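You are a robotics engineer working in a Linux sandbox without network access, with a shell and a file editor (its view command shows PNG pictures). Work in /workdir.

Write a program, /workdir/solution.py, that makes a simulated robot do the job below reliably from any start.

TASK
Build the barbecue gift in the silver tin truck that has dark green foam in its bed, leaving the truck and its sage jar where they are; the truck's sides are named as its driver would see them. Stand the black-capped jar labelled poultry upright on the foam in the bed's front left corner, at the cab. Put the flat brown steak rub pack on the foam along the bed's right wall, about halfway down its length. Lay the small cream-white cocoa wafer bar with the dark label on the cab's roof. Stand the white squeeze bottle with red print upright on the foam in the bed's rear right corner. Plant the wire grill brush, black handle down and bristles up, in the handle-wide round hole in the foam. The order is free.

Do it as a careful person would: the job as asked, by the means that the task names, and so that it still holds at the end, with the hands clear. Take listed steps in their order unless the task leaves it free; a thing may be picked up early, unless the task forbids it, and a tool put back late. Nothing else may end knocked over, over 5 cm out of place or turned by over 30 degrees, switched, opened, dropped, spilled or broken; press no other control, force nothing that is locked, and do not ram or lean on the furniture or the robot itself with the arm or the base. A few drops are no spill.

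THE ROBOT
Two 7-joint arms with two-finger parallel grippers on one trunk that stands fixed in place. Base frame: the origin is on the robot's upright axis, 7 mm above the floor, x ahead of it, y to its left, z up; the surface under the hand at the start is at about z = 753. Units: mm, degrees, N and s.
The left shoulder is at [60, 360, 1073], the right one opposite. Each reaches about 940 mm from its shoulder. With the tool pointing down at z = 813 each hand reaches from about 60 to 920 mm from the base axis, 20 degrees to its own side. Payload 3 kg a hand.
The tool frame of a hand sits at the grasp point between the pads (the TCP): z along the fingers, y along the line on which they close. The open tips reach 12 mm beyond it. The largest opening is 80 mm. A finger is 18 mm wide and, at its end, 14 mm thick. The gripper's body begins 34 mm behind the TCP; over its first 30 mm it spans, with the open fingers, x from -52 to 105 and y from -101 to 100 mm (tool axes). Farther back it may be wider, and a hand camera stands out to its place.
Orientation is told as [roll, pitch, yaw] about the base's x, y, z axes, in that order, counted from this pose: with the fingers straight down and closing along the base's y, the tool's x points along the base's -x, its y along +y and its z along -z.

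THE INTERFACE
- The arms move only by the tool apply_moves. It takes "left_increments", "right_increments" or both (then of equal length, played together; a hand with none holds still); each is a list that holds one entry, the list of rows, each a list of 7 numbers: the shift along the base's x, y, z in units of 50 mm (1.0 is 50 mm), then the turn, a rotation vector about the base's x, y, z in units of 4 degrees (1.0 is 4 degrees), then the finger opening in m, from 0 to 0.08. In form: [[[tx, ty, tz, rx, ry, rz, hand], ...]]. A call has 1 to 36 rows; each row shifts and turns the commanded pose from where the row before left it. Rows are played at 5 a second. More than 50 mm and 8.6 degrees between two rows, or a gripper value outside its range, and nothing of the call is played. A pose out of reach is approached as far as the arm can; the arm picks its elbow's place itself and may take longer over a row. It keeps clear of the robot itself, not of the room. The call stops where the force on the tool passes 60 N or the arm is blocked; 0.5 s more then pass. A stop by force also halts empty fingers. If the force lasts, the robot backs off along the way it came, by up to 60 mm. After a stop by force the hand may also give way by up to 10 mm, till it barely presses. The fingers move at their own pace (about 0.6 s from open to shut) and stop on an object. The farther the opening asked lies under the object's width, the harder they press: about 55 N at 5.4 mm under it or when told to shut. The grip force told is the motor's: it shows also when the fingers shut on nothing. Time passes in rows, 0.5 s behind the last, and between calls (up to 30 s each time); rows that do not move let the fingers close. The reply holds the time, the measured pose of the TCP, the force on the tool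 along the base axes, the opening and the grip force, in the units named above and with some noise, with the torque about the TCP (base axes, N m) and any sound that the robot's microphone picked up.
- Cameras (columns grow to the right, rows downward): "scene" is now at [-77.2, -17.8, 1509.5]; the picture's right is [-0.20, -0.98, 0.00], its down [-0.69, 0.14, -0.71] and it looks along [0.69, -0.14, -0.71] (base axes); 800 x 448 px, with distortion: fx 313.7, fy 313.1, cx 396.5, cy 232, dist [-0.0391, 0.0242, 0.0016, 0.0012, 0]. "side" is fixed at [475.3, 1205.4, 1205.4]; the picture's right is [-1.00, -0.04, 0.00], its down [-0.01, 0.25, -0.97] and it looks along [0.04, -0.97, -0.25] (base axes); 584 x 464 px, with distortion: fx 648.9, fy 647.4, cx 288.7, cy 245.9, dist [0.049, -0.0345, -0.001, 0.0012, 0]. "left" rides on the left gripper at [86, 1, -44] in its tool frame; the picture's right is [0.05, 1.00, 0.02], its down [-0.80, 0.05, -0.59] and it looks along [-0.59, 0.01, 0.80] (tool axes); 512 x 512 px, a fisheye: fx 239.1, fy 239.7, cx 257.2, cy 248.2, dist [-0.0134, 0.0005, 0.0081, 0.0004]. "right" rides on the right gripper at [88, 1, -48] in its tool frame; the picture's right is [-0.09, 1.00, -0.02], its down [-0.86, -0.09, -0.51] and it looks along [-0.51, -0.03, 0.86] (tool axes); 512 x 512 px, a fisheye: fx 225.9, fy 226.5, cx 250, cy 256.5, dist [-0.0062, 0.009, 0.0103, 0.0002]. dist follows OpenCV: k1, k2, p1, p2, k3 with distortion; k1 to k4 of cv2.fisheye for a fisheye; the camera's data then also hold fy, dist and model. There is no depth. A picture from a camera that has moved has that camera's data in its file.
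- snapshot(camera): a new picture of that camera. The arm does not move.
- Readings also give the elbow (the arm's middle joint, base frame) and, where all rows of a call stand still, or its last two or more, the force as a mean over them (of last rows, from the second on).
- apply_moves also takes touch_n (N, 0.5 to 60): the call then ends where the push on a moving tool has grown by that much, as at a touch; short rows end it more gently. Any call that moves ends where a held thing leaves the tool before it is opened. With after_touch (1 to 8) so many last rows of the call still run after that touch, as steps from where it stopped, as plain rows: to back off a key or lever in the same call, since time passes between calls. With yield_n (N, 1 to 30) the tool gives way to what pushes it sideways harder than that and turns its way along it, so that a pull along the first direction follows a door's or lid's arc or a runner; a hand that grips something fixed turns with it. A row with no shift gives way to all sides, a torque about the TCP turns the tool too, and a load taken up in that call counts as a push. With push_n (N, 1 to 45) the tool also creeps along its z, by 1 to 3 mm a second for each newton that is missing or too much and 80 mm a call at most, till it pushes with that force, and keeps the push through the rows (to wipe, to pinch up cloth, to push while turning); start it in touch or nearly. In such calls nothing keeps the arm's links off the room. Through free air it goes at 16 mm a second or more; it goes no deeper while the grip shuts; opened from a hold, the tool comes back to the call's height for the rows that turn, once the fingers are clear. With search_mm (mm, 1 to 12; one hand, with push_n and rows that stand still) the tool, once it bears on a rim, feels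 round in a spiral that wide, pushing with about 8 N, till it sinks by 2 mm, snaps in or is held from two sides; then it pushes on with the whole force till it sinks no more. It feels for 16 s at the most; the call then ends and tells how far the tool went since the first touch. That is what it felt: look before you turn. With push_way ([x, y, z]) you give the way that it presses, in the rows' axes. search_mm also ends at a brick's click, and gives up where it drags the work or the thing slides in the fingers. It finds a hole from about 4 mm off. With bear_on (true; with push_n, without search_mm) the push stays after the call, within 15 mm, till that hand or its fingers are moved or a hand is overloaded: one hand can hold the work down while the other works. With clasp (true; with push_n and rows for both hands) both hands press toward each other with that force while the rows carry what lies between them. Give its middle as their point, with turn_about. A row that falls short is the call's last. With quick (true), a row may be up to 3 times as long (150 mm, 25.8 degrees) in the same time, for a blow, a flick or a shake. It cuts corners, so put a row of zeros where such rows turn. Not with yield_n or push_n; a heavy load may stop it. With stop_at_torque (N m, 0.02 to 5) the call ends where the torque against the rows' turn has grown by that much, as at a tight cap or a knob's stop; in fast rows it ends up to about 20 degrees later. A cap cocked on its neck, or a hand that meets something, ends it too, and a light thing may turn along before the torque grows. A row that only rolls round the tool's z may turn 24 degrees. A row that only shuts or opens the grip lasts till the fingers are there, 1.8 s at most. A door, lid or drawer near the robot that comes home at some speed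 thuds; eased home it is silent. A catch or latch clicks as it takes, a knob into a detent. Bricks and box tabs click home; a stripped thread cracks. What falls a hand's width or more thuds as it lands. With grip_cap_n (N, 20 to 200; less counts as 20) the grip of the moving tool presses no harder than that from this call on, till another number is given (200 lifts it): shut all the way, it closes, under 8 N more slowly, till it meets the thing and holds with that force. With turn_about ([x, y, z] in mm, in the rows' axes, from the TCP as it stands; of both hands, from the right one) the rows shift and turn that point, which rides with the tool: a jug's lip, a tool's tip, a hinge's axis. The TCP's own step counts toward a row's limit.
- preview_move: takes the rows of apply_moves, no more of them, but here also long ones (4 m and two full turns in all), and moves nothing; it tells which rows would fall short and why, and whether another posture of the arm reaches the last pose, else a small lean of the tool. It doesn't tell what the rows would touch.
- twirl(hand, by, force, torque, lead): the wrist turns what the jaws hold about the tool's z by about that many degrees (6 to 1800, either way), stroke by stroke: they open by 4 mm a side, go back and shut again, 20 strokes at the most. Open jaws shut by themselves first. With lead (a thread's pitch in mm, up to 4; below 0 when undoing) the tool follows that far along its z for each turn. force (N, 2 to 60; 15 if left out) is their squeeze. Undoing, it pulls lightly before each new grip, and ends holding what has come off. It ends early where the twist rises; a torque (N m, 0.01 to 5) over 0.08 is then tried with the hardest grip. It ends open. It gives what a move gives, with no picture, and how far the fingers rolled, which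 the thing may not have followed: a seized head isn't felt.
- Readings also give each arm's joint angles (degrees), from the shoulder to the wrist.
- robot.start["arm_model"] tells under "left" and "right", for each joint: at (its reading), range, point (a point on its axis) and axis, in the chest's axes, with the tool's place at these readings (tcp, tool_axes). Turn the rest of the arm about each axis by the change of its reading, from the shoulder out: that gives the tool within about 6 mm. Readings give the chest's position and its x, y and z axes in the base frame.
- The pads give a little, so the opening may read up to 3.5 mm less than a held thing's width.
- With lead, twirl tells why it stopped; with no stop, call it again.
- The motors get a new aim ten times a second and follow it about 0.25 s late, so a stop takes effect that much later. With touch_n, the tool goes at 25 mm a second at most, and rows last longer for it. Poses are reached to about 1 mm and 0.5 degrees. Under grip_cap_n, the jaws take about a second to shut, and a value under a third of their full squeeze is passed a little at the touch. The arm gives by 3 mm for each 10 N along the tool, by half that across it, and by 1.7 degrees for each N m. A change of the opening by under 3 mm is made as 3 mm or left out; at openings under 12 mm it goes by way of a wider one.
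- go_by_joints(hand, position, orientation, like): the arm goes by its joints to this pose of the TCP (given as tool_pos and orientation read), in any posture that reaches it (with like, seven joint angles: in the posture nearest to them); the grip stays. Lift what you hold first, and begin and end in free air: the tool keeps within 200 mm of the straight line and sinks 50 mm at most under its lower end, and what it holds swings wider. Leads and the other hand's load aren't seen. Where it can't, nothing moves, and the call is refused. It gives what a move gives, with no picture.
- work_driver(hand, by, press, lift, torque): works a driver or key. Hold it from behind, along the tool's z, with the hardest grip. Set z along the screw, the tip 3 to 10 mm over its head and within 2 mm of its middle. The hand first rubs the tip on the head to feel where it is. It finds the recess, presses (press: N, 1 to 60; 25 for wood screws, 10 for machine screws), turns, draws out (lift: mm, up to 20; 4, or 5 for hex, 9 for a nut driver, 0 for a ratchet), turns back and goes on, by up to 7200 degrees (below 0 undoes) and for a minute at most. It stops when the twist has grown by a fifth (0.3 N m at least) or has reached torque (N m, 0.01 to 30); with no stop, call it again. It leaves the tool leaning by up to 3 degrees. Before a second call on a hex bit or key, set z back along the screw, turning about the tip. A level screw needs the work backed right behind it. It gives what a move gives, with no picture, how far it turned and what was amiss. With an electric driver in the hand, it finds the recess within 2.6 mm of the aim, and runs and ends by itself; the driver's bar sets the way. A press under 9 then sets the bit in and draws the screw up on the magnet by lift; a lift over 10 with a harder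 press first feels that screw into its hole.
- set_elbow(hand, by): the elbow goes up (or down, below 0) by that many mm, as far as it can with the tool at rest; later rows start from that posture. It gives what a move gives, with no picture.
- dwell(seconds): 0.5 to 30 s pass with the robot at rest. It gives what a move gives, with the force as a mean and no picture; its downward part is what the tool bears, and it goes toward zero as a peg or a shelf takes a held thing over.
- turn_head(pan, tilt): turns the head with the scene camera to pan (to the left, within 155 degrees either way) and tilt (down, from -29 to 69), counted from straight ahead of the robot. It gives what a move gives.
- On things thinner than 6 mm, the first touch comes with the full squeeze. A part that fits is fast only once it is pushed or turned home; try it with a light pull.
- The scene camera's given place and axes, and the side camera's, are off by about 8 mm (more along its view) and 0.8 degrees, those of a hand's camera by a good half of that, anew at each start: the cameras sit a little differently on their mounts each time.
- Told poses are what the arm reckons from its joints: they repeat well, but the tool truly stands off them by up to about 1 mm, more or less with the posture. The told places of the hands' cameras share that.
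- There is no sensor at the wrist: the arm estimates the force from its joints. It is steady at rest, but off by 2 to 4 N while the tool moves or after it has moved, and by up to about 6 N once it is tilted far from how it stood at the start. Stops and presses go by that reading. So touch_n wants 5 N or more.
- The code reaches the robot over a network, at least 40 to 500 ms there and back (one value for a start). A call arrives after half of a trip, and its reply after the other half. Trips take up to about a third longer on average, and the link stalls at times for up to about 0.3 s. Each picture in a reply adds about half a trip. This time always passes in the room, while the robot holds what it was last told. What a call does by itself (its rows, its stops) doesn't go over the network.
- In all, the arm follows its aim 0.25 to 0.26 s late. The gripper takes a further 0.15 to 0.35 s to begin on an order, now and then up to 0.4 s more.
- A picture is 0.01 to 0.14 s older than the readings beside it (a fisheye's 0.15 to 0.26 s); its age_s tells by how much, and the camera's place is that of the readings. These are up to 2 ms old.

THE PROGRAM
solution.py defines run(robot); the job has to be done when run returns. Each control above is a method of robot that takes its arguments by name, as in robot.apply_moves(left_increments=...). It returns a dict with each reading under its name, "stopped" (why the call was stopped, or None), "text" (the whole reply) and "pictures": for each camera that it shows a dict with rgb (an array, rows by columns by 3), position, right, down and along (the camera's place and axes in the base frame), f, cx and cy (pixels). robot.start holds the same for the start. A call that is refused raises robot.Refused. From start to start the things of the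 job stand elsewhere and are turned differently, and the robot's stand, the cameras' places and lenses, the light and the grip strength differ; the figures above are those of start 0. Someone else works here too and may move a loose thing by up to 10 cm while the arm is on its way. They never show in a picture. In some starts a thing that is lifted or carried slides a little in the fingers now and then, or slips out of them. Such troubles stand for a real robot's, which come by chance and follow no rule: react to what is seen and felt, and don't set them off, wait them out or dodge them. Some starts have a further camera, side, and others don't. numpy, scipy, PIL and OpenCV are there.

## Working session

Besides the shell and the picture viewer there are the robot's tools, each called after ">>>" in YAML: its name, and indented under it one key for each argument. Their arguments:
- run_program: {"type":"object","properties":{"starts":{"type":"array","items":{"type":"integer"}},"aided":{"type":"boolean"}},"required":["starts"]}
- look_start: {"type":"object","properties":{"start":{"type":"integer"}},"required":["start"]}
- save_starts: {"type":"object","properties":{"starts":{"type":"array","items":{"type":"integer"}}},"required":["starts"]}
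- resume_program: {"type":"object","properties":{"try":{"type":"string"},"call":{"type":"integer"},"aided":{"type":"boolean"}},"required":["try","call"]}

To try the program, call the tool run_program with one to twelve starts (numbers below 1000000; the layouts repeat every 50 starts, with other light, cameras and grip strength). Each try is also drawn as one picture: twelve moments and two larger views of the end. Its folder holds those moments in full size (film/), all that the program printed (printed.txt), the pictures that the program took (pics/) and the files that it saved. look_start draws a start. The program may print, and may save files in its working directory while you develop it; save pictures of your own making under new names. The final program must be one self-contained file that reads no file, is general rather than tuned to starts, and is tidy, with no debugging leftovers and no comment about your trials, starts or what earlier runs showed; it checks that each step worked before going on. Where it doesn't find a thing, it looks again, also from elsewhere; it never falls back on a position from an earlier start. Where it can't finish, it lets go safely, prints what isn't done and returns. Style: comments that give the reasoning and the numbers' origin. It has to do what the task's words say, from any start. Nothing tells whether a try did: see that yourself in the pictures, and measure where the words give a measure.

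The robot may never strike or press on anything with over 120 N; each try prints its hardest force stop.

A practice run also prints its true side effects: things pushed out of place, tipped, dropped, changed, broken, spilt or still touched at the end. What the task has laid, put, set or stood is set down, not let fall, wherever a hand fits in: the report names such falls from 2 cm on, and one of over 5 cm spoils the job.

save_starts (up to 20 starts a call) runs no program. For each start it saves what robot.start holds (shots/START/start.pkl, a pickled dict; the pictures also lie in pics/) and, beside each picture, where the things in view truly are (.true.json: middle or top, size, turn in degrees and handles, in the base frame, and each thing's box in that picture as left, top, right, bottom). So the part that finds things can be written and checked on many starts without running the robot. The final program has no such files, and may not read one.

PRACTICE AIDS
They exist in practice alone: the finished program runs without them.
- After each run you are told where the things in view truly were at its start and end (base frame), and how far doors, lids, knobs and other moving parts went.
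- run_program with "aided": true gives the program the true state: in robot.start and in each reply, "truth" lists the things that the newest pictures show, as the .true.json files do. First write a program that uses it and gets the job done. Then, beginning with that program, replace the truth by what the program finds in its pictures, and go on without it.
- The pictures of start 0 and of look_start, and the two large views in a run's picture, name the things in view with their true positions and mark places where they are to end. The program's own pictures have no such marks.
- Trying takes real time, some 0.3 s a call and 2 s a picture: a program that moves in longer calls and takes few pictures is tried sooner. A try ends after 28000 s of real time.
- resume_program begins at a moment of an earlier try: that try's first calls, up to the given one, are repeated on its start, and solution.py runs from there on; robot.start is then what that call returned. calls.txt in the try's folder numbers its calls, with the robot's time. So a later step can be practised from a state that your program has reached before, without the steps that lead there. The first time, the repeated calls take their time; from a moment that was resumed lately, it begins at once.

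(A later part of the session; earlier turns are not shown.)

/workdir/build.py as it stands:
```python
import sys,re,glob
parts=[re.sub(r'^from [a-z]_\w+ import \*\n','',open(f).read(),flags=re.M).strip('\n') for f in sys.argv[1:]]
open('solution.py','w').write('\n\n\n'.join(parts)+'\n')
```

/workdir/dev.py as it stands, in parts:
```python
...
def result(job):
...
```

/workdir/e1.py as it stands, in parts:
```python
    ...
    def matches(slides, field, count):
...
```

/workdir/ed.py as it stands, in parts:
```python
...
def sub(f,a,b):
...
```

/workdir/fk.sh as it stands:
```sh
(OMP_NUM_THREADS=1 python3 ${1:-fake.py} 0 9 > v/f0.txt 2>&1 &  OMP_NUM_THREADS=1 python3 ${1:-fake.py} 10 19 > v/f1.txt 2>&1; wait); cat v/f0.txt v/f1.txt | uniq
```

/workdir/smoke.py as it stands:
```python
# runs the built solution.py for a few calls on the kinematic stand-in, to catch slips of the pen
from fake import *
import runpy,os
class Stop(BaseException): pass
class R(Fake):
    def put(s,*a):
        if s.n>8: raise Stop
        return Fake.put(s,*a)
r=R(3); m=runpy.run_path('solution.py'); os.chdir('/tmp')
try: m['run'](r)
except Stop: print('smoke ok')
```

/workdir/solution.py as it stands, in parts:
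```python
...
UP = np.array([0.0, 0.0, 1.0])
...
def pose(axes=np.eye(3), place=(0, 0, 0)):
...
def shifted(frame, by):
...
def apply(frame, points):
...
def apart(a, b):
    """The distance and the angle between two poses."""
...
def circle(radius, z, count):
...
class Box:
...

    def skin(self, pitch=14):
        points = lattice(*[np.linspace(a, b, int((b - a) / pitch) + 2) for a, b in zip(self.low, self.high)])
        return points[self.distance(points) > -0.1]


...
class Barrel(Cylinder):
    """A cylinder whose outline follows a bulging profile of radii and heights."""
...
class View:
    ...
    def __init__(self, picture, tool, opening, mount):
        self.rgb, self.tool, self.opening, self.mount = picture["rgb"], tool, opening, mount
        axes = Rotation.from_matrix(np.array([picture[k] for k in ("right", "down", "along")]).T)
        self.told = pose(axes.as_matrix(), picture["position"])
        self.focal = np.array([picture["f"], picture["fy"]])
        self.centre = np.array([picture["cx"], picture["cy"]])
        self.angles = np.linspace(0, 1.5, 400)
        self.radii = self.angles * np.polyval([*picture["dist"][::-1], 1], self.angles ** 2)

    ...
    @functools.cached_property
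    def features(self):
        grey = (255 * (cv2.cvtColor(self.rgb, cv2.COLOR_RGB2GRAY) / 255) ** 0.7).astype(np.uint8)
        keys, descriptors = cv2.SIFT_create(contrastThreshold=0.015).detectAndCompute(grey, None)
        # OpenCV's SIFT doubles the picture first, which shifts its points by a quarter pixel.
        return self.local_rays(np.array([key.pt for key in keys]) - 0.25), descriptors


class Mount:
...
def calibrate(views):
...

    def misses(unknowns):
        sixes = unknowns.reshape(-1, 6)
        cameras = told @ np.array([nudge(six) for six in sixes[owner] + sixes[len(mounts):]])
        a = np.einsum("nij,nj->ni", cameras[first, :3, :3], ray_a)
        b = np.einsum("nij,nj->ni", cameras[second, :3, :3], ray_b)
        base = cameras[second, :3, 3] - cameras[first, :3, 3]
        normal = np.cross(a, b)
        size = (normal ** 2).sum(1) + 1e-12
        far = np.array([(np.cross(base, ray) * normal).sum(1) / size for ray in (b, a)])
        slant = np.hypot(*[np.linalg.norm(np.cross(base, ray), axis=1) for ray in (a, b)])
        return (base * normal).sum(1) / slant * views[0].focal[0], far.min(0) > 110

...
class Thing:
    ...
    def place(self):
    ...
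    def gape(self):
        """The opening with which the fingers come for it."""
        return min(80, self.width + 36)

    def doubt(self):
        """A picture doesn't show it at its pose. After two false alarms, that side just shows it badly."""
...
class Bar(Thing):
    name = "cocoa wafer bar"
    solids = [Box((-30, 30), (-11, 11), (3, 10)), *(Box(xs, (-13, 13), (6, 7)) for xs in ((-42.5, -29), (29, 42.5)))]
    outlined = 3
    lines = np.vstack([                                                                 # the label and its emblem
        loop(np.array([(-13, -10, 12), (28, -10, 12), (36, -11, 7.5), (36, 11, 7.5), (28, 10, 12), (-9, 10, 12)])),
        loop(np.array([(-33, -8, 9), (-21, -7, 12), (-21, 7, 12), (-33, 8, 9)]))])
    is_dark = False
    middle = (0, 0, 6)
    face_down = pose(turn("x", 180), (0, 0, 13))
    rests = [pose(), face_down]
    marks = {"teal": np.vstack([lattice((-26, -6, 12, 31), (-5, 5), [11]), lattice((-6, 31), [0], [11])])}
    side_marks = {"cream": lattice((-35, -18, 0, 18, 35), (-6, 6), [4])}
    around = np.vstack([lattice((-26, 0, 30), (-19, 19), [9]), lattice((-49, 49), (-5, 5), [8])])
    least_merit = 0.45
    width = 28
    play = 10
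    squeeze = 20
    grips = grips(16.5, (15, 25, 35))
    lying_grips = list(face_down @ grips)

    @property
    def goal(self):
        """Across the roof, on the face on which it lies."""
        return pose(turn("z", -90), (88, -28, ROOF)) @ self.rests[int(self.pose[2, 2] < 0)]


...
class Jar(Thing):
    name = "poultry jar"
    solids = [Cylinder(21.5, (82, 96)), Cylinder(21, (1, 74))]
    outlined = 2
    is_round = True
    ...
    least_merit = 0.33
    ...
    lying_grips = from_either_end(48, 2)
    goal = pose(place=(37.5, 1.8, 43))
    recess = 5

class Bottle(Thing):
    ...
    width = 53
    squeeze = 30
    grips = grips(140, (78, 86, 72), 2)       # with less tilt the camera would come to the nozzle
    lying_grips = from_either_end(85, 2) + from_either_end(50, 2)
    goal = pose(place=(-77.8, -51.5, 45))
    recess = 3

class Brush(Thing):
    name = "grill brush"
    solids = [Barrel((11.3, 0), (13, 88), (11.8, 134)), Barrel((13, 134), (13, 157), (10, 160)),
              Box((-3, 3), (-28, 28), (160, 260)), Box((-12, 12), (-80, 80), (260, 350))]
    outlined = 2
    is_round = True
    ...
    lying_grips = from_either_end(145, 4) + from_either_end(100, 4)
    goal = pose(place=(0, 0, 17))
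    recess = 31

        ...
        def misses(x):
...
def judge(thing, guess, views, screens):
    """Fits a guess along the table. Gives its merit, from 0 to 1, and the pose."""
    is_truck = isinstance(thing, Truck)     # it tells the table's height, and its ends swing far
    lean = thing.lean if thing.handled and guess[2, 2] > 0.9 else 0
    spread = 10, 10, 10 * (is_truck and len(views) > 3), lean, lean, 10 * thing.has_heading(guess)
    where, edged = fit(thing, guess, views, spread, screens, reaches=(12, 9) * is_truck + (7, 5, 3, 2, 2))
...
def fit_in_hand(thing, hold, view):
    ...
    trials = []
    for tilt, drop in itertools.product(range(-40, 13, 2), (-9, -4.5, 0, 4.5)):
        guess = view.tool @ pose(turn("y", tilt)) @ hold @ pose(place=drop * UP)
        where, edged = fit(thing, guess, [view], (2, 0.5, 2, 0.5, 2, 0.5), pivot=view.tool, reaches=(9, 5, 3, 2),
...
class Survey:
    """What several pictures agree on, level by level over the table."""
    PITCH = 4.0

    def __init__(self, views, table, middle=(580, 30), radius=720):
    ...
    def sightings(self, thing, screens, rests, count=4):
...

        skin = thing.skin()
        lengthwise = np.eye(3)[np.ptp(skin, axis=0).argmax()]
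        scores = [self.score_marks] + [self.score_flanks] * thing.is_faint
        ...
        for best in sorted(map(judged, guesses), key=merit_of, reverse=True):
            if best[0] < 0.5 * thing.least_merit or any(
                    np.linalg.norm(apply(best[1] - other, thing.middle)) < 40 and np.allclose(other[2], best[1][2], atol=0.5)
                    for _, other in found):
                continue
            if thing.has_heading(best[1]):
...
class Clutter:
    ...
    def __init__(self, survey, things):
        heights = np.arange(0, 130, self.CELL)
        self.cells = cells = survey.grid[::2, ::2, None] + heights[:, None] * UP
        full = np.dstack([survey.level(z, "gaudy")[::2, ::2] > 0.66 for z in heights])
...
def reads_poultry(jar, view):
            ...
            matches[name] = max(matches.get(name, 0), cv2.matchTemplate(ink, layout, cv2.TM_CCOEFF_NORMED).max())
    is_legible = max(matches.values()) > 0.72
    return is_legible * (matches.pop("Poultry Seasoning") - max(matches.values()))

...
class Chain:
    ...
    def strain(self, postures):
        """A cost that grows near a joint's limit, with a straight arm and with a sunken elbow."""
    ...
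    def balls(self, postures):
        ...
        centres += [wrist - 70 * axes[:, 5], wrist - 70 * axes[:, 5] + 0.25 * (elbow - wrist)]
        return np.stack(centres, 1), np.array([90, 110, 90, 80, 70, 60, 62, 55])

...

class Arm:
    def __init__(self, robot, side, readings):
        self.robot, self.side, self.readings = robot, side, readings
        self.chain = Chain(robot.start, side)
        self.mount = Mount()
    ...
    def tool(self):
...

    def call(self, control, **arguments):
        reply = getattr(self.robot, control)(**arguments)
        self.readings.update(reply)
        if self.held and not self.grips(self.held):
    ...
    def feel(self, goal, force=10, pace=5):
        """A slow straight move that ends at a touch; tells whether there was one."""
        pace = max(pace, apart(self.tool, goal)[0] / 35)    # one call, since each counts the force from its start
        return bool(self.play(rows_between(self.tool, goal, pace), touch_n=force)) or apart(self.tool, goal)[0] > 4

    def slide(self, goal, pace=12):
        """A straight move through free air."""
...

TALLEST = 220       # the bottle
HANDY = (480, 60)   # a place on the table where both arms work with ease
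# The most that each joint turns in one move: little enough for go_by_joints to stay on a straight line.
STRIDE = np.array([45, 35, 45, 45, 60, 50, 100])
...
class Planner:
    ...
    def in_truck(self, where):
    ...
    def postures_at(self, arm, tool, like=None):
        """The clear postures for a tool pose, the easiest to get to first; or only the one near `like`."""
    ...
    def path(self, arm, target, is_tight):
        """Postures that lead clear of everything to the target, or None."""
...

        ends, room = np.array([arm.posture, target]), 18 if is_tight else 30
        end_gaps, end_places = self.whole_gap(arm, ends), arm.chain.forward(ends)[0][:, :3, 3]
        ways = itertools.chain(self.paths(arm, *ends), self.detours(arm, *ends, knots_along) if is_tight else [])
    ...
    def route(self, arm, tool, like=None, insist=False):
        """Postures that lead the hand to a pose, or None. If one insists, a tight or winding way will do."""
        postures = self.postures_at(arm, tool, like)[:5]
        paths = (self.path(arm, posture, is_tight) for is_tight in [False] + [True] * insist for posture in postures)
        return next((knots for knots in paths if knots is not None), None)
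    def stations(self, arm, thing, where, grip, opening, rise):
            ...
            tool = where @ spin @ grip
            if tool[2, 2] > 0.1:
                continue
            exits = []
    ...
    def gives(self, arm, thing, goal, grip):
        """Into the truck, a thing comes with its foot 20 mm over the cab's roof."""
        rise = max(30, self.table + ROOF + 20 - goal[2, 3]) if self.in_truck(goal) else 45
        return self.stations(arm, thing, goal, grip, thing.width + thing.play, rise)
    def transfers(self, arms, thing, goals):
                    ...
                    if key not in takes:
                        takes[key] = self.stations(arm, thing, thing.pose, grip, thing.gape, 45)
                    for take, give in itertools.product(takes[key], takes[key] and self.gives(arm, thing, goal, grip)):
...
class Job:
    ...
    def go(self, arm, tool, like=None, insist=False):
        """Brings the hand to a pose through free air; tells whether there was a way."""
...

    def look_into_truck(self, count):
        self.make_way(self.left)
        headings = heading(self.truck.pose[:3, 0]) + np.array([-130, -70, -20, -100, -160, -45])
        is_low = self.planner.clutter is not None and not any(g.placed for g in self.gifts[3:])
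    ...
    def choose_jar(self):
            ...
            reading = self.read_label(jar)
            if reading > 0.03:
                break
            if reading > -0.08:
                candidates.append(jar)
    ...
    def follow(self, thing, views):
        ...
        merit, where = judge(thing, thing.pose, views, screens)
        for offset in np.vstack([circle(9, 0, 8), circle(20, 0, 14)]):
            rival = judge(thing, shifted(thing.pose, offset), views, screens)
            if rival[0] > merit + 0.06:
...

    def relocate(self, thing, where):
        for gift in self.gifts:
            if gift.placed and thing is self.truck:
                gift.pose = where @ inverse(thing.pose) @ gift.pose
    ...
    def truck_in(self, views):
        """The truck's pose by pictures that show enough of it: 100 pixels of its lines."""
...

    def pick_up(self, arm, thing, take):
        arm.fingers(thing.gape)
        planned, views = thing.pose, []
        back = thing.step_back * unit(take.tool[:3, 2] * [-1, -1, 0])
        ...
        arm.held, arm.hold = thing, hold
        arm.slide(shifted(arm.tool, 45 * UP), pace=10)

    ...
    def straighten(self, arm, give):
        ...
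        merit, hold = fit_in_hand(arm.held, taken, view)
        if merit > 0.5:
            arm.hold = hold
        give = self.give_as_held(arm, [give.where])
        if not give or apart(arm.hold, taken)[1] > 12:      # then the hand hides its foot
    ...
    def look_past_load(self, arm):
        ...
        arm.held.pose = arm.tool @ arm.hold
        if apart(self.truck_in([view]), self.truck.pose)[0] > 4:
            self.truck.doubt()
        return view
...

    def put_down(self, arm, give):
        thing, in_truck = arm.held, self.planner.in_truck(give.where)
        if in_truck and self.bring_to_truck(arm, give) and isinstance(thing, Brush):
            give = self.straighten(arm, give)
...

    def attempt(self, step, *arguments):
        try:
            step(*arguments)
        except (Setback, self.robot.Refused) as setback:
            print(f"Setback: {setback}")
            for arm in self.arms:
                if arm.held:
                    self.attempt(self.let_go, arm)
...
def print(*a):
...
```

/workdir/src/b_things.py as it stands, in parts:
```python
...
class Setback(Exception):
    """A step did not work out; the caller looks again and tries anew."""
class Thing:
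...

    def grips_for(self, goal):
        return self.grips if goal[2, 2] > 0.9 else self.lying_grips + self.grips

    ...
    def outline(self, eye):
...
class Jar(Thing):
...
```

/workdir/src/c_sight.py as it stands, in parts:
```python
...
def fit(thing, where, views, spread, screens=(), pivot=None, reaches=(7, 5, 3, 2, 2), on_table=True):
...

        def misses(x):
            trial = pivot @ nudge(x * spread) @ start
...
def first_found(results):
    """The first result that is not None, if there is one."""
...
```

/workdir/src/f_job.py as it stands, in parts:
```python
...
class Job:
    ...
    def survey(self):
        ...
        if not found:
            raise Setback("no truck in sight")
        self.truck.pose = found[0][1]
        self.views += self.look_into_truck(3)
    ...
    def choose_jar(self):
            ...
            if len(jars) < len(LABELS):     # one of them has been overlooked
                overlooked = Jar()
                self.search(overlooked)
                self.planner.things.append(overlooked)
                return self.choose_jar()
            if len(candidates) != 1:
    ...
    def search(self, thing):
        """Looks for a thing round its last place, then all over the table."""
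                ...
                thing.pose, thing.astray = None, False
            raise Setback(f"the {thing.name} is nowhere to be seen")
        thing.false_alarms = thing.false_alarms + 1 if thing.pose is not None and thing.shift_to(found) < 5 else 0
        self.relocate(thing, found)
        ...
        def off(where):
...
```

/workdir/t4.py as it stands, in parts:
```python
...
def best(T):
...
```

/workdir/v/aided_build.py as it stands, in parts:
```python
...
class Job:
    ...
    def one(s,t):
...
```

```bash
cd /workdir && python3 - <<'E'
from ed import *
sub(B,'''    def grips_for(self, goal):
        return self.grips if''','''    def expect_less(self):
        """It wasn't seen anywhere, so this light may show it badly: a poorer match will do in the next search."""
        self.least_merit = max(0.87 * self.least_merit, 0.72 * type(self).least_merit)
        raise Setback(f"the {self.name} is nowhere to be seen")

    def grips_for(self, goal):
        return self.grips if''')
sub(B,'def expect_less','def miss')
sub(F,'''            raise Setback(f"the {thing.name} is nowhere to be seen")
''','''            thing.miss()
''')
sub(F,'''            raise Setback("no truck in sight")
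''','''            self.truck.miss()
''')
sub(F,'''                overlooked = Jar()
                self.search(overlooked)
                self.planner.things.append(overlooked)
''','''                self.search(self.jar)
                self.planner.things.append(Jar(self.jar.pose))
                self.jar.pose = None
''')
s=open(A).read()
open(A,'w').write('''"""Builds the barbecue gift in the tin truck.

1. Both hands take pictures all over the table. The pictures calibrate the hands' cameras against
   each other; then each thing is found by its colours and pinned down by fitting its outline. The
   black-capped jars look alike, so their labels are read from near by.
2. The five things go in one by one, the low ones first. A planner picks the grip, the posture and
   a low path that keep clear of everything. Where no single grip serves, it sets the thing down in
   between, or moves what is in the way.
3. Each step is checked: a picture before the grip, the fingers' opening and force on the way, a
   picture of the truck before lowering, the touch on setting down, and pictures of the result.
   After a setback the hand is emptied, the thing is looked for again and the move is planned anew.
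"""
'''+s)
E
awk 'length>120 {print FILENAME": "FNR": "$0}' src/*.py; python3 -m pyflakes --version 2>&1 | head -1
```

```text
src/c_sight.py: 257:                     np.linalg.norm(apply(best[1] - other, thing.middle)) < 40 and np.allclose(other[2], best[1][2], atol=0.5)
src/c_sight.py: 360:         for stretch, slant in itertools.product((0.94, 1, 1.06), (-0.06, 0, 0.06)):     # the jar's place is a little off
src/e_plan.py: 161:         return first_found(self.path(arm, posture, tight) for tight in [False] + [True] * insist for posture in postures)
src/e_plan.py: 217:                         cost = 0.4 * rank + take.cost + 1.5 * give.cost + np.abs(take.posture - give.posture).sum() / 300
src/f_job.py: 275:             if all(len(self.planner.postures_at(arm, tool)) for tool in (shifted(start, 70 * UP), shifted(end, 70 * UP))) \
python3.13: No module named pyflakes
```

```bash
cd /workdir && python3 - <<'E'
from ed import *
# long lines
sub(C,'''            if best[0] < 0.5 * thing.least_merit or any(
                    np.linalg.norm(apply(best[1] - other, thing.middle)) < 40 and np.allclose(other[2], best[1][2], atol=0.5)
                    for _, other in found):
''','''            if best[0] < 0.5 * thing.least_merit or any(is_same(best[1], other) for _, other in found):
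''')
sub(C,'''        skin = thing.skin()
        lengthwise''','''        def is_same(a, b):
            return np.linalg.norm(apply(a - b, thing.middle)) < 40 and np.allclose(a[2], b[2], atol=0.5)

        skin = thing.skin()
        lengthwise''')
sub(C,'''        for stretch, slant in itertools.product((0.94, 1, 1.06), (-0.06, 0, 0.06)):     # the jar's place is a little off
''','''        # An error of a mm or two in the jar's place stretches and slants the print by some 6 percent.
        for stretch, slant in itertools.product((0.94, 1, 1.06), (-0.06, 0, 0.06)):
''')
sub(E,'''        postures = self.postures_at(arm, tool, like)[:5]
        return first_found(self.path(arm, posture, tight) for tight in [False] + [True] * insist for posture in postures)''','''        choices = itertools.product([False] + [True] * insist, self.postures_at(arm, tool, like)[:5])
        return first_found(self.path(arm, posture, is_tight) for is_tight, posture in choices)''')
sub(E,'''                        cost = 0.4 * rank + take.cost + 1.5 * give.cost + np.abs(take.posture - give.posture).sum() / 300
''','''                        # Setting down needs the most ease; 300 degrees of joint travel weigh as a slight strain.
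                        travel = np.abs(take.posture - give.posture).sum()
                        cost = 0.4 * rank + take.cost + 1.5 * give.cost + travel / 300
''')
sub(F,'''            if all(len(self.planner.postures_at(arm, tool)) for tool in (shifted(start, 70 * UP), shifted(end, 70 * UP))) \\
                    and self.go(arm, shifted(start, 70 * UP)):
''','''            if len(self.planner.postures_at(arm, shifted(end, 70 * UP))) and self.go(arm, shifted(start, 70 * UP)):
''')
sub(F,'''        return self.left if np.linalg.norm((place - self.left.chain.shoulder)[:2]) < 760 or place[1] > -100 \\
            else self.right
''','''        is_near = np.linalg.norm((place - self.left.chain.shoulder)[:2]) < 760        # 4/5 of its reach
        return self.left if is_near or place[1] > -100 else self.right
''')
sub(F,'''    def attempt(self, step, *arguments):
        try:
            step(*arguments)
        except (Setback, self.robot.Refused) as setback:
''','''    def attempt(self, step, *arguments):
        """Runs a step, and empties the hands if it fails."""
        try:
            step(*arguments)
        # The last two come of pictures that show too little to work on.
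        except (Setback, self.robot.Refused, ValueError, cv2.error) as setback:
''')
# named numbers and reasons
sub(E,'''TALLEST = 220       # the bottle
''','''TALLEST = 220       # the bottle
LIFT = 45           # clears the flat things on the table, yet is under the 5 cm that a thing may fall
''')
sub(E,'''if self.in_truck(goal) else 45''','''if self.in_truck(goal) else LIFT''')
sub(E,'''thing.gape, 45)''','''thing.gape, LIFT)''')
sub(F,'''shifted(arm.tool, 45 * UP), pace=10''','''shifted(arm.tool, LIFT * UP), pace=10''')
sub(A,'''    def skin(self, pitch=14):
        points = lattice''','''    def skin(self, pitch=14):
        """Points on its surface, a finger's thickness apart."""
        points = lattice''')
sub(A,'''        self.angles = np.linspace(0, 1.5, 400)
''','''        self.angles = np.linspace(0, 1.5, 400)      # OpenCV's fisheye model as a table, to go both ways by
''')
sub(A,'''    def features(self):
''','''    def features(self):
        """Rays to distinct spots, and their descriptors. The shadows are lifted for the dark truck's sake."""
''')
sub(A,'''    def misses(unknowns):
''','''    def misses(unknowns):
        """By how many pixels each pair of rays misses, and whether it meets beyond the fingers, 110 mm off."""
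''')
sub(B,'''        """The opening with which the fingers come for it."""''','''        """The opening with which the fingers come for it: a finger's width to spare on each side."""''')
sub(B,'''    width = 28
    play = 10
    squeeze = 20
''','''    width = 28
    play = 10
    squeeze = 20                # the gentlest there is, as for all food
''')
sub(B,'''    squeeze = 30
''','''    squeeze = 30                # it is hollow
''')
sub(B,'''    goal = pose(place=(37.5, 1.8, 43))
''','''    goal = pose(place=(37.5, 1.8, 43))          # the shallow round seat in the foam's front left corner
''')
sub(B,'''    goal = pose(place=(-77.8, -51.5, 45))
''','''    goal = pose(place=(-77.8, -51.5, 45))       # the one in the rear right corner
''')
sub(B,'''    goal = pose(place=(0, 0, 17))
''','''    goal = pose(place=(0, 0, 17))               # the floor of the round hole
''')
sub(B,'''    marks = {"teal": np.vstack(''','''    # The label is a dark blue-green; the back is plain.
    marks = {"teal": np.vstack(''')
sub(B,'''    solids = [Barrel((11.3, 0), (13, 88), (11.8, 134)), Barrel((13, 134), (13, 157), (10, 160)),
              Box((-3, 3), (-28, 28), (160, 260)), Box((-12, 12), (-80, 80), (260, 350))]
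''','''    solids = [Barrel((11.3, 0), (13, 88), (11.8, 134)), Barrel((13, 134), (13, 157), (10, 160)),    # the handle
              Box((-3, 3), (-28, 28), (160, 260)), Box((-12, 12), (-80, 80), (260, 350))]   # bent to either side
''')
sub(C,'''        """Fits a guess along the table.''' if False else '''    spread = 10, 10, 10 * (is_truck''','''    # A guess is good to some 10 mm and 10 degrees.
    spread = 10, 10, 10 * (is_truck''')
sub(C,'''    for tilt, drop in itertools.product(range(-40, 13, 2), (-9, -4.5, 0, 4.5)):
''','''    for tilt, drop in itertools.product(range(-40, 13, 2), (-9, -4.5, 0, 4.5)):     # mostly as its weight pulls
''')
sub(C,'''    PITCH = 4.0
''','''    PITCH = 4.0         # about two pixels, from the height at which the hands look round
''')
sub(C,'''        heights = np.arange(0, 130, self.CELL)
''','''        heights = np.arange(0, 130, self.CELL)      # the gift box, the tallest of them, is lower than that
''')
sub(C,'''    is_legible = max(matches.values()) > 0.72
''','''    is_legible = max(matches.values()) > 0.72       # the jar's other sides match no name so well
''')
sub(D,'''        return np.stack(centres, 1), np.array([90, 110, 90, 80, 70, 60, 62, 55])''','''        # The links' radii as pictures of the arm show them, and 20 mm of room.
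        return np.stack(centres, 1), np.array([90, 110, 90, 80, 70, 60, 62, 55])''')
sub(D,'''class Arm:
    def __init__''','''class Arm:
    """Drives one arm and knows what it holds. Both arms share the newest readings."""

    def __init__''')
sub(D,'''    def call(self, control, **arguments):
''','''    def call(self, control, **arguments):
        """Every control goes through here, so that a lost grip is noticed at once."""
''')
sub(D,'''        """A slow straight move that ends at a touch; tells whether there was one."""
''','''        """A slow straight move that ends at a touch; tells whether there was one.

        The force reads up to 4 N off in motion, so 10 N is a touch beyond doubt.
        """
''')
sub(E,'''        ends, room = np.array([arm.posture, target]), 18 if is_tight else 30
''','''        # The room is for the arm model's 6 mm, the cells' 8 mm and the swing between the postures checked.
        ends, room = np.array([arm.posture, target]), 18 if is_tight else 30
''')
sub(E,'''            if tool[2, 2] > 0.1:
''','''            if tool[2, 2] > 0.1:        # the fingers would point upwards
''')
sub(F,'''            if reading > 0.03:
                break
''','''            if reading > 0.03:      # this and the next are about a third of what a legible label gives
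                break
''')
sub(F,'''        if merit > 0.5:
            arm.hold = hold
''','''        if merit > 0.5:     # with an edge under less than half of the outline, the fit may be chance
            arm.hold = hold
''')
sub(F,'''    def pick_up(self, arm, thing, take):
''','''    def pick_up(self, arm, thing, take):
        """Looks at the thing twice on the way down, from two distances, then grips and lifts it."""
''')
sub(F,'''    def put_down(self, arm, give):
''','''    def put_down(self, arm, give):
        """Carries the held thing to its place, and lets go only once it is felt to stand there."""
''')
sub(F,'''        if apart(self.truck_in([view]), self.truck.pose)[0] > 4:
''','''        if apart(self.truck_in([view]), self.truck.pose)[0] > 4:        # twice what one picture may be off
''')
sub(F,'''    def look_into_truck(self, count):
''','''    def look_into_truck(self, count):
        """Pictures of the bed, from low down unless the tall bottle or brush may be in the way."""
''')
sub(F,'''    def relocate(self, thing, where):
''','''    def relocate(self, thing, where):
        """Takes note of a thing's new pose; what is in the truck has moved with it."""
''')
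sub(F,'''        for offset in np.vstack([circle(9, 0, 8), circle(20, 0, 14)]):
''','''        for offset in np.vstack([circle(9, 0, 8), circle(20, 0, 14)]):      # a fit finds it from some 5 mm off
''')
E
awk 'length>120 {print FILENAME": "FNR": "$0}' src/*.py; python3 build.py src/[a-f]_*.py && python3 smoke.py && python3 - <<'E'
import ast,collections,re
s=open('/workdir/solution.py').read(); t=ast.parse(s)
names=[n.name for n in ast.walk(t) if isinstance(n,(ast.FunctionDef,ast.ClassDef))]+[n.id for n in ast.walk(t) if isinstance(n,ast.Name) and isinstance(n.ctx,ast.Store)]+[n.attr for n in ast.walk(t) if isinstance(n,ast.Attribute) and isinstance(n.ctx,ast.Store)]+[a.arg for a in ast.walk(t) if isinstance(a,ast.arg)]
print([n for n in set(names) if len(re.findall(r'\b%s\b'%n,s))<2])
print(re.findall(r'.*\b(?:truth|trial runs?|start \d|debug|pickle|open\().*',s))
E
sh fk.sh | cut -c1-60 | head -30
```

```text
smoke ok
[]
[]
0 3 bar:l 0.6/2.9 h53 v2 pack:l 0.0/2.3 h49 v2 jar:l 0.0/0.5
1 3 bar:l 0.4/2.2 h52 v2 pack:l 0.0/0.0 h69 v2 jar:l 0.0/0.0
2 3 bar:l 0.5/2.5 h73 v2 pack:l 0.0/0.0 h70 v2 jar:l 0.0/0.7
3 3 bar:l 0.9/2.4 h52 v2 pack:l 0.0/0.1 h69 v2 jar:l 0.0/0.0
4 3 bar:l 0.6/2.2 h52 v2 pack:r* 0.6/0.0 pack:l 0.3/0.0 h49 
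5 3 bar:l 0.4/2.3 h52 v2 pack:l 0.8/0.0 h58 v2 jar:l 0.0/0.5
6 3 bar:l 0.4/2.7 h133 v2 pack:l 0.0/0.6 h81 v2 jar:l 0.0/0.
7 3 bar:l 0.3/2.2 h52 v2 pack:l 0.0/0.0 h70 v2 jar:l 0.0/0.1
8 3 bar:l 0.4/2.3 h52 v2 pack:l 0.0/0.0 h49 v2 jar:l 0.0/0.0
9 3 bar:l 0.7/2.6 h53 v2 pack:l 0.0/0.1 h49 v2 jar:l 0.0/0.6
10 3 bar:l 0.4/2.4 h132 v2 pack:l 2.7/0.0 h70 v2 jar:l 0.0/0
11 3 bar:l 0.4/2.6 h53 v2 pack:l 2.9/0.5 h50 v2 jar:l 0.0/0.
12 3 bar:l 1.7/2.4 h52 v2 pack:l 0.0/0.1 h70 v2 jar:l 0.0/0.
13 3 bar:l 0.3/2.4 h52 v2 pack:l 0.0/0.0 h49 v2 jar:l 0.0/0.
14 3 bar:l 0.6/2.6 h53 v2 pack:l 0.0/0.0 h76 v2 jar:l 0.0/0.
15 3 bar:l 0.3/2.3 h52 v2 pack:l 0.0/0.6 h49 v2 jar:l 0.0/0.
16 3 bar:l 1.0/2.6 h53 v2 pack:l 0.0/0.0 h70 v2 jar:l 0.0/0.
17 3 bar:l 0.4/2.4 h52 v2 pack:l 0.0/0.1 h70 v2 jar:l 0.0/0.
18 3 jar:r* 0.0/0.0 bar:l 0.4/2.2 h53 v2 pack:l 1.2/0.5 h76 
19 3 bar:l 0.7/2.6 h53 v2 pack:l 2.4/0.0 h50 v2 jar:l 0.0/0.
```

```bash
cd /workdir && grep -c Setback v/f0.txt v/f1.txt; cp -r src v/src_023 && cp solution.py v/solution_023.py
```

```text
v/f0.txt:0
v/f1.txt:0
```

>>> run_program:
  starts: [50,20,21,22,23,24]

```text
start 50: the program ran to its end; ended at 454 s after 256 calls; force stops 0; side effects: none; picture: runs/023_start50/film.png
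truly, at the start (base frame, mm): poultry jar middle [681.0, 149.0, 800.0], turned -71.0 degrees; truck bed's front left corner top [848.0, 88.0, 796.0], turned 61.0 degrees; steak rub pack middle [596.0, -102.0, 801.0], turned -66.0 degrees; truck bed's right side top [894.0, 28.0, 801.0], turned 61.0 degrees; cocoa candy bar middle [405.0, 205.0, 759.0], turned -144.0 degrees; gift truck roof top [896.0, 118.0, 874.0], turned 61.0 degrees; squeeze bottle middle [691.0, -151.0, 838.0], turned 126.0 degrees; truck bed's rear right corner top [840.0, -39.0, 798.0], turned 61.0 degrees; grill brush middle [441.0, 19.0, 766.0], turned -84.0 degrees; round foam hole top [832.0, 54.0, 770.0], turned 61.0 degrees; cap tether middle [672.0, -145.0, 938.0]; nozzle tip cap middle [691.0, -151.0, 962.0], turned 126.0 degrees; nozzle cap middle [691.0, -151.0, 939.0], turned 126.0 degrees; jar cap middle [686.0, -349.0, 841.0], turned -93.0 degrees; paper shred tuft middle [580.0, -319.0, 763.0]; garlic jar middle [686.0, -349.0, 800.0], turned -93.0 degrees
truly, at the end (base frame, mm): poultry jar middle [848.0, 85.0, 843.0], turned -100.0 degrees; truck bed's front left corner top [848.0, 86.0, 796.0], turned 61.0 degrees; steak rub pack middle [886.0, 6.0, 849.0], turned -118.0 degrees; truck bed's right side top [893.0, 25.0, 801.0], turned 61.0 degrees; cocoa candy bar middle [897.0, 115.0, 880.0], turned 151.0 degrees; gift truck roof top [895.0, 116.0, 874.0], turned 61.0 degrees; squeeze bottle middle [840.0, -46.0, 883.0], turned 112.0 degrees; truck bed's rear right corner top [839.0, -42.0, 798.0], turned 61.0 degrees; grill brush middle [852.0, 73.0, 944.0], turned 46.0 degrees; glue gun switch middle [653.0, -679.0, 851.0], slid to 0.0 (shut 0.0, open 9.0);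 hot glue stick middle [669.0, -673.0, 840.0], turned 48.0 degrees; hot glue gun middle [645.0, -683.0, 806.0], turned 21.0 degrees; stick-on gift bow middle [636.0, 454.0, 763.0], turned -95.0 degrees; glue gun trigger middle [645.0, -682.0, 789.0], turned to -0.0 degrees (shut 0.0, open 26.0); box lid middle [675.0, 644.0, 844.0], turned -95.0 degrees; glue gun board middle [606.0, -699.0, 754.0], turned -97.0 degrees
truly, parts that move: glue gun switch slides from 0 (shut) to 9 (open) mm: 0 at the start, 0 to 0 on the way, 0 at the end; glue gun trigger turns from 0 (shut) to 26 (open) degrees: -0 at the start, -0 to -0 on the way, -0 at the end; gift truck front left wheel turns from 0 (shut) to 360 (open) degrees: -0 at the start, -5.6 to 0.2 on the way, -5.6 at the end; gift truck rear left wheel turns from 0 (shut) to 360 (open) degrees: -0 at the start, -5.6 to -0 on the way, -5.6 at the end; gift truck front right wheel turns from 0 (shut) to 360 (open) degrees: -0 at the start, -5.6 to 0.2 on the way, -5.6 at the end; gift truck rear right wheel turns from 0 (shut) to 360 (open) degrees: -5.6 at the start, -5.6 to -5.6 on the way, -5.6 at the end

start 20: the program ran to its end; ended at 528 s after 318 calls; force stops 0; side effects: none; picture: runs/023_start20/film.png
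truly, at the start (base frame, mm): poultry jar middle [530.0, 300.0, 803.0], turned 168.0 degrees; truck bed's front left corner top [783.0, 53.0, 799.0], turned 63.0 degrees; steak rub pack middle [293.0, -289.0, 804.0], turned -166.0 degrees; truck bed's right side top [830.0, -6.0, 804.0], turned 63.0 degrees; cocoa candy bar middle [417.0, 367.0, 763.0], turned 102.0 degrees; gift truck roof top [830.0, 84.0, 877.0], turned 63.0 degrees; squeeze bottle middle [615.0, -83.0, 842.0], turned -93.0 degrees; truck bed's rear right corner top [778.0, -75.0, 801.0], turned 63.0 degrees; grill brush middle [379.0, -45.0, 769.0], turned -82.0 degrees; round foam hole top [768.0, 18.0, 773.0], turned 63.0 degrees; nozzle tip cap middle [615.0, -83.0, 965.0], turned -93.0 degrees; cap tether middle [627.0, -100.0, 941.0]; nozzle cap middle [615.0, -83.0, 942.0], turned -93.0 degrees; jar cap middle [530.0, 300.0, 845.0], turned 168.0 degrees; jar cap middle [728.0, -55.0, 893.0], turned -119.0 degrees; sage jar middle [728.0, -55.0, 851.0], turned -119.0 degrees
truly, at the end (base frame, mm): poultry jar middle [784.0, 56.0, 846.0], turned 112.0 degrees; truck bed's front left corner top [785.0, 55.0, 799.0], turned 63.0 degrees; steak rub pack middle [827.0, -24.0, 852.0], turned -117.0 degrees; truck bed's right side top [832.0, -4.0, 804.0], turned 63.0 degrees; cocoa candy bar middle [833.0, 83.0, 883.0], turned -27.0 degrees; gift truck roof top [832.0, 86.0, 877.0], turned 63.0 degrees; squeeze bottle middle [780.0, -73.0, 886.0], turned -106.0 degrees; truck bed's rear right corner top [779.0, -73.0, 801.0], turned 63.0 degrees; grill brush middle [792.0, 35.0, 947.0], turned 33.0 degrees; round foam hole top [769.0, 20.0, 773.0], turned 63.0 degrees; glue gun switch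 middle [609.0, -720.0, 855.0], slid to 0.0 (shut 0.0, open 9.0); hot glue stick middle [625.0, -714.0, 843.0], turned 49.0 degrees; box lid middle [648.0, 577.0, 849.0], turned -120.0 degrees; hot glue gun middle [601.0, -723.0, 809.0], turned 23.0 degrees; glue gun trigger middle [602.0, -723.0, 792.0], turned to -0.0 degrees (shut 0.0, open 26.0); stick-on gift bow middle [593.0, 415.0, 767.0], turned -138.0 degrees
truly, parts that move: glue gun switch slides from 0 (shut) to 9 (open) mm: 0 at the start, 0 to 0 on the way, 0 at the end; glue gun trigger turns from 0 (shut) to 26 (open) degrees: -0 at the start, -0 to -0 on the way, -0 at the end; gift truck front left wheel turns from 0 (shut) to 360 (open) degrees: -0 at the start, -0 to 5.9 on the way, 5.6 at the end; gift truck rear right wheel turns from 0 (shut) to 360 (open) degrees: 5.6 at the start, 5.6 to 5.7 on the way, 5.6 at the end; gift truck rear left wheel turns from 0 (shut) to 360 (open) degrees: 5.6 at the start, 5.6 to 5.6 on the way, 5.6 at the end
Setback: it didn't come to stand

start 21: the program ran to its end; ended at 564 s after 306 calls; force stops 0; side effects: none; picture: runs/023_start21/film.png
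truly, at the start (base frame, mm): poultry jar middle [500.0, 101.0, 807.0], turned -125.0 degrees; truck bed's front left corner top [762.0, 78.0, 803.0], turned 64.0 degrees; steak rub pack middle [462.0, -363.0, 808.0], turned -96.0 degrees; truck bed's right side top [810.0, 20.0, 808.0], turned 64.0 degrees; cocoa candy bar middle [394.0, 203.0, 767.0], turned 73.0 degrees; gift truck roof top [808.0, 110.0, 881.0], turned 64.0 degrees; squeeze bottle middle [583.0, -216.0, 846.0], turned 117.0 degrees; truck bed's rear right corner top [760.0, -50.0, 805.0], turned 64.0 degrees; grill brush middle [359.0, -25.0, 773.0], turned -89.0 degrees; round foam hole top [747.0, 43.0, 777.0], turned 64.0 degrees; nozzle tip cap middle [583.0, -216.0, 970.0], turned 117.0 degrees; cap tether middle [565.0, -207.0, 945.0]; nozzle cap middle [583.0, -216.0, 946.0], turned 117.0 degrees; jar cap middle [622.0, -354.0, 849.0], turned -110.0 degrees; jar cap middle [651.0, -442.0, 849.0], turned -135.0 degrees; garlic jar middle [622.0, -354.0, 807.0], turned -110.0 degrees
truly, at the end (base frame, mm): poultry jar middle [761.0, 75.0, 850.0], turned -90.0 degrees; truck bed's front left corner top [761.0, 76.0, 803.0], turned 64.0 degrees; steak rub pack middle [805.0, -2.0, 856.0], turned -116.0 degrees; truck bed's right side top [810.0, 18.0, 808.0], turned 64.0 degrees; cocoa candy bar middle [811.0, 111.0, 888.0], turned -25.0 degrees; gift truck roof top [807.0, 108.0, 881.0], turned 64.0 degrees; squeeze bottle middle [760.0, -56.0, 891.0], turned 121.0 degrees; truck bed's rear right corner top [759.0, -52.0, 805.0], turned 64.0 degrees; grill brush middle [769.0, 56.0, 952.0], turned 35.0 degrees; round foam hole top [746.0, 40.0, 777.0], turned 64.0 degrees; glue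 gun switch middle [607.0, -699.0, 859.0], slid to 0.0 (shut 0.0, open 9.0); hot glue stick middle [623.0, -692.0, 847.0], turned 51.0 degrees; hot glue gun middle [599.0, -702.0, 813.0], turned 24.0 degrees; box lid middle [624.0, 619.0, 853.0], turned -80.0 degrees; glue gun trigger middle [599.0, -702.0, 797.0], turned to -0.0 degrees (shut 0.0, open 26.0); glue gun board middle [561.0, -721.0, 762.0], turned -94.0 degrees
truly, parts that move: glue gun switch slides from 0 (shut) to 9 (open) mm: 0 at the start, 0 to 0 on the way, 0 at the end; glue gun trigger turns from 0 (shut) to 26 (open) degrees: -0 at the start, -0 to -0 on the way, -0 at the end; gift truck front left wheel turns from 0 (shut) to 360 (open) degrees: -0 at the start, -5.6 to -0 on the way, -5.6 at the end; gift truck rear left wheel turns from 0 (shut) to 360 (open) degrees: -0 at the start, -5.6 to -0 on the way, -5.6 at the end; gift truck rear right wheel turns from 0 (shut) to 360 (open) degrees: -5.6 at the start, -5.6 to -5.6 on the way, -5.6 at the end

start 22: the program ran to its end; ended at 505 s after 265 calls; force stops 0; side effects: none; picture: runs/023_start22/film.png
truly, at the start (base frame, mm): poultry jar middle [523.0, 155.0, 815.0], turned -95.0 degrees; truck bed's front left corner top [770.0, 15.0, 811.0], turned 70.0 degrees; steak rub pack middle [289.0, -243.0, 816.0], turned -154.0 degrees; truck bed's right side top [824.0, -38.0, 816.0], turned 70.0 degrees; cocoa candy bar middle [433.0, 10.0, 775.0], turned 169.0 degrees; gift truck roof top [813.0, 51.0, 889.0], turned 70.0 degrees; squeeze bottle middle [597.0, -206.0, 854.0], turned -4.0 degrees; truck bed's rear right corner top [781.0, -113.0, 813.0], turned 70.0 degrees; grill brush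 middle [382.0, -150.0, 781.0], turned -88.0 degrees; round foam hole top [759.0, -22.0, 785.0], turned 70.0 degrees; nozzle tip cap middle [597.0, -206.0, 978.0], turned -4.0 degrees; nozzle cap middle [597.0, -206.0, 954.0], turned -4.0 degrees; cap tether middle [614.0, -196.0, 953.0]; jar cap middle [523.0, 155.0, 857.0], turned -95.0 degrees; paper shred tuft middle [733.0, -3.0, 839.0]; jar cap middle [729.0, -100.0, 905.0], turned -112.0 degrees
truly, at the end (base frame, mm): poultry jar middle [768.0, 12.0, 858.0], turned -39.0 degrees; truck bed's front left corner top [768.0, 12.0, 811.0], turned 70.0 degrees; steak rub pack middle [820.0, -60.0, 864.0], turned -109.0 degrees; truck bed's right side top [823.0, -40.0, 816.0], turned 70.0 degrees; cocoa candy bar middle [814.0, 49.0, 896.0], turned 160.0 degrees; gift truck roof top [812.0, 49.0, 889.0], turned 70.0 degrees; squeeze bottle middle [780.0, -115.0, 899.0], turned -8.0 degrees; truck bed's rear right corner top [780.0, -115.0, 813.0], turned 70.0 degrees; grill brush middle [781.0, -5.0, 959.0], turned 41.0 degrees; round foam hole top [758.0, -24.0, 785.0], turned 70.0 degrees; box lid middle [505.0, 496.0, 861.0], turned -120.0 degrees; gift box middle [505.0, 496.0, 815.0], turned -120.0 degrees; wooden heart middle [500.0, -674.0, 772.0], turned -77.0 degrees; glue gun switch middle [697.0, -774.0, 867.0], slid to 0.0 (shut 0.0, open 9.0); hot glue stick middle [712.0, -766.0, 855.0], turned 57.0 degrees; stick-on gift bow middle [523.0, 340.0, 779.0], turned -29.0 degrees
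truly, parts that move: gift truck front left wheel turns from 0 (shut) to 360 (open) degrees: -0 at the start, -5.6 to -0 on the way, -5.6 at the end; glue gun trigger turns from 0 (shut) to 26 (open) degrees: -0 at the start, -0 to -0 on the way, -0 at the end; gift truck rear left wheel turns from 0 (shut) to 360 (open) degrees: -0 at the start, -5.6 to -0 on the way, -5.6 at the end; gift truck rear right wheel turns from 0 (shut) to 360 (open) degrees: -5.6 at the start, -5.6 to -5.6 on the way, -5.6 at the end; glue gun switch slides from 0 (shut) to 9 (open) mm: 0 at the start, 0 to 0 on the way, 0 at the end

start 23: the program ran to its end; ended at 724 s after 429 calls; force stops 0; side effects: none; picture: runs/023_start23/film.png
truly, at the start (base frame, mm): poultry jar middle [542.0, 397.0, 812.0], turned 37.0 degrees; truck bed's front left corner top [808.0, 128.0, 808.0], turned 62.0 degrees; steak rub pack middle [306.0, -258.0, 813.0], turned 159.0 degrees; truck bed's right side top [855.0, 69.0, 813.0], turned 62.0 degrees; cocoa candy bar middle [554.0, 310.0, 771.0], turned 28.0 degrees; gift truck roof top [855.0, 159.0, 886.0], turned 62.0 degrees; squeeze bottle middle [555.0, -112.0, 850.0], turned -18.0 degrees; truck bed's rear right corner top [801.0, 1.0, 810.0], turned 62.0 degrees; grill brush middle [400.0, 28.0, 778.0], turned -89.0 degrees; round foam hole top [792.0, 94.0, 782.0], turned 62.0 degrees; nozzle tip cap middle [555.0, -112.0, 974.0], turned -18.0 degrees; cap tether middle [574.0, -106.0, 950.0]; nozzle cap middle [555.0, -112.0, 951.0], turned -18.0 degrees; jar cap middle [542.0, 397.0, 853.0], turned 37.0 degrees; jar cap middle [751.0, 21.0, 901.0], turned -120.0 degrees; jar cap middle [650.0, -308.0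, 853.0], turned -136.0 degrees
truly, at the end (base frame, mm): poultry jar middle [806.0, 126.0, 855.0], turned -35.0 degrees; truck bed's front left corner top [807.0, 126.0, 808.0], turned 62.0 degrees; steak rub pack middle [849.0, 49.0, 861.0], turned -117.0 degrees; truck bed's right side top [853.0, 66.0, 813.0], turned 62.0 degrees; cocoa candy bar middle [857.0, 156.0, 892.0], turned -27.0 degrees; gift truck roof top [854.0, 156.0, 886.0], turned 62.0 degrees; squeeze bottle middle [801.0, -4.0, 895.0], turned 15.0 degrees; truck bed's rear right corner top [800.0, -2.0, 810.0], turned 62.0 degrees; grill brush middle [812.0, 112.0, 956.0], turned 47.0 degrees; round foam hole top [791.0, 91.0, 782.0], turned 62.0 degrees; glue gun switch middle [625.0, -643.0, 863.0], slid to 0.0 (shut 0.0, open 9.0); hot glue stick middle [642.0, -636.0, 852.0], turned 49.0 degrees; hot glue gun middle [617.0, -646.0, 818.0], turned 22.0 degrees; stick-on gift bow middle [556.0, 559.0, 775.0], turned -100.0 degrees; glue gun trigger middle [618.0, -646.0, 801.0], turned to -0.0 degrees (shut 0.0, open 26.0); glue gun board middle [579.0, -663.0, 766.0], turned -96.0 degrees
truly, parts that move: glue gun switch slides from 0 (shut) to 9 (open) mm: 0 at the start, 0 to 0 on the way, 0 at the end; glue gun trigger turns from 0 (shut) to 26 (open) degrees: -0 at the start, -0 to -0 on the way, -0 at the end; gift truck front left wheel turns from 0 (shut) to 360 (open) degrees: -0 at the start, -5.6 to 1.6 on the way, -5.6 at the end; gift truck rear left wheel turns from 0 (shut) to 360 (open) degrees: -0 at the start, -5.6 to -0 on the way, -5.6 at the end; gift truck rear right wheel turns from 0 (shut) to 360 (open) degrees: -0.2 at the start, -5.6 to -0.2 on the way,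 -5.6 at the end
Setback: the cocoa wafer bar slipped out of the fingers
Setback: the grill brush slipped out of the fingers
Setback: it didn't come to stand
Setback: it didn't come to stand

start 24: the program ran to its end; ended at 759 s after 412 calls; force stops 0; side effects: none; picture: runs/023_start24/film.png
truly, at the start (base frame, mm): poultry jar middle [575.0, 222.0, 812.0], turned -71.0 degrees; truck bed's front left corner top [816.0, 117.0, 808.0], turned 67.0 degrees; steak rub pack middle [378.0, -439.0, 813.0], turned 32.0 degrees; truck bed's right side top [867.0, 61.0, 813.0], turned 67.0 degrees; cocoa candy bar middle [451.0, 393.0, 771.0], turned -83.0 degrees; gift truck roof top [861.0, 151.0, 886.0], turned 67.0 degrees; squeeze bottle middle [719.0, -132.0, 850.0], turned 55.0 degrees; truck bed's rear right corner top [819.0, -11.0, 810.0], turned 67.0 degrees; grill brush middle [416.0, -22.0, 778.0], turned -92.0 degrees; round foam hole top [803.0, 81.0, 782.0], turned 67.0 degrees; nozzle tip cap middle [719.0, -132.0, 974.0], turned 55.0 degrees; nozzle cap middle [719.0, -132.0, 950.0], turned 55.0 degrees; cap tether middle [719.0, -112.0, 950.0]; jar cap middle [575.0, 222.0, 853.0], turned -71.0 degrees; jar cap middle [696.0, -335.0, 853.0], turned -81.0 degrees; jar cap middle [768.0, 5.0, 901.0], turned -115.0 degrees
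truly, at the end (base frame, mm): poultry jar middle [817.0, 119.0, 855.0], turned -109.0 degrees; truck bed's front left corner top [817.0, 119.0, 808.0], turned 67.0 degrees; steak rub pack middle [866.0, 44.0, 861.0], turned 67.0 degrees; truck bed's right side top [869.0, 63.0, 813.0], turned 67.0 degrees; cocoa candy bar middle [863.0, 152.0, 892.0], turned 157.0 degrees; gift truck roof top [862.0, 153.0, 886.0], turned 67.0 degrees; squeeze bottle middle [822.0, -11.0, 895.0], turned 62.0 degrees; truck bed's rear right corner top [821.0, -9.0, 810.0], turned 67.0 degrees; grill brush middle [828.0, 101.0, 956.0], turned 36.0 degrees; round foam hole top [804.0, 83.0, 782.0], turned 67.0 degrees; glue gun switch middle [693.0, -666.0, 863.0], slid to 0.0 (shut 0.0, open 9.0); box lid middle [605.0, 665.0, 856.0], turned -79.0 degrees; stick-on gift bow middle [607.0, 469.0, 775.0], turned -129.0 degrees; hot glue stick middle [709.0, -658.0, 852.0], turned 54.0 degrees; hot glue gun middle [686.0, -670.0, 818.0], turned 27.0 degrees; glue gun trigger middle [686.0, -670.0, 801.0], turned to -0.0 degrees (shut 0.0, open 26.0)
truly, parts that move: glue gun switch slides from 0 (shut) to 9 (open) mm: 0 at the start, 0 to 0 on the way, 0 at the end; gift truck front left wheel turns from 0 (shut) to 360 (open) degrees: -0 at the start, -0 to 5.6 on the way, 5.6 at the end; glue gun trigger turns from 0 (shut) to 26 (open) degrees: -0 at the start, -0 to -0 on the way, -0 at the end; gift truck rear left wheel turns from 0 (shut) to 360 (open) degrees: -0 at the start, -0 to 5.6 on the way, 5.6 at the end; gift truck rear right wheel turns from 0 (shut) to 360 (open) degrees: 5.6 at the start, 5.6 to 5.6 on the way, 5.6 at the end
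Setback: the cocoa wafer bar isn't where it was
Setback: the grill brush slipped out of the fingers
Setback: it didn't come to stand
Setback: the grill brush slipped out of the fingers
```

```bash
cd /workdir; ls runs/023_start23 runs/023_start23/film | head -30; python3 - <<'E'
import cv2,glob,numpy as np
im=cv2.imread('/workdir/runs/023_start23/film.png'); print(im.shape)
E
```

```text
runs/023_start23:
calls.txt
film
film.png
pics
printed.txt
solution.py

runs/023_start23/film:
00_0s.png
01_25s.png
02_67s.png
03_91s.png
04_143s.png
05_181s.png
06_237s.png
07_295s.png
08_370s.png
09_464s.png
10_605s.png
11_724s.png
(1000, 1280, 3)
```

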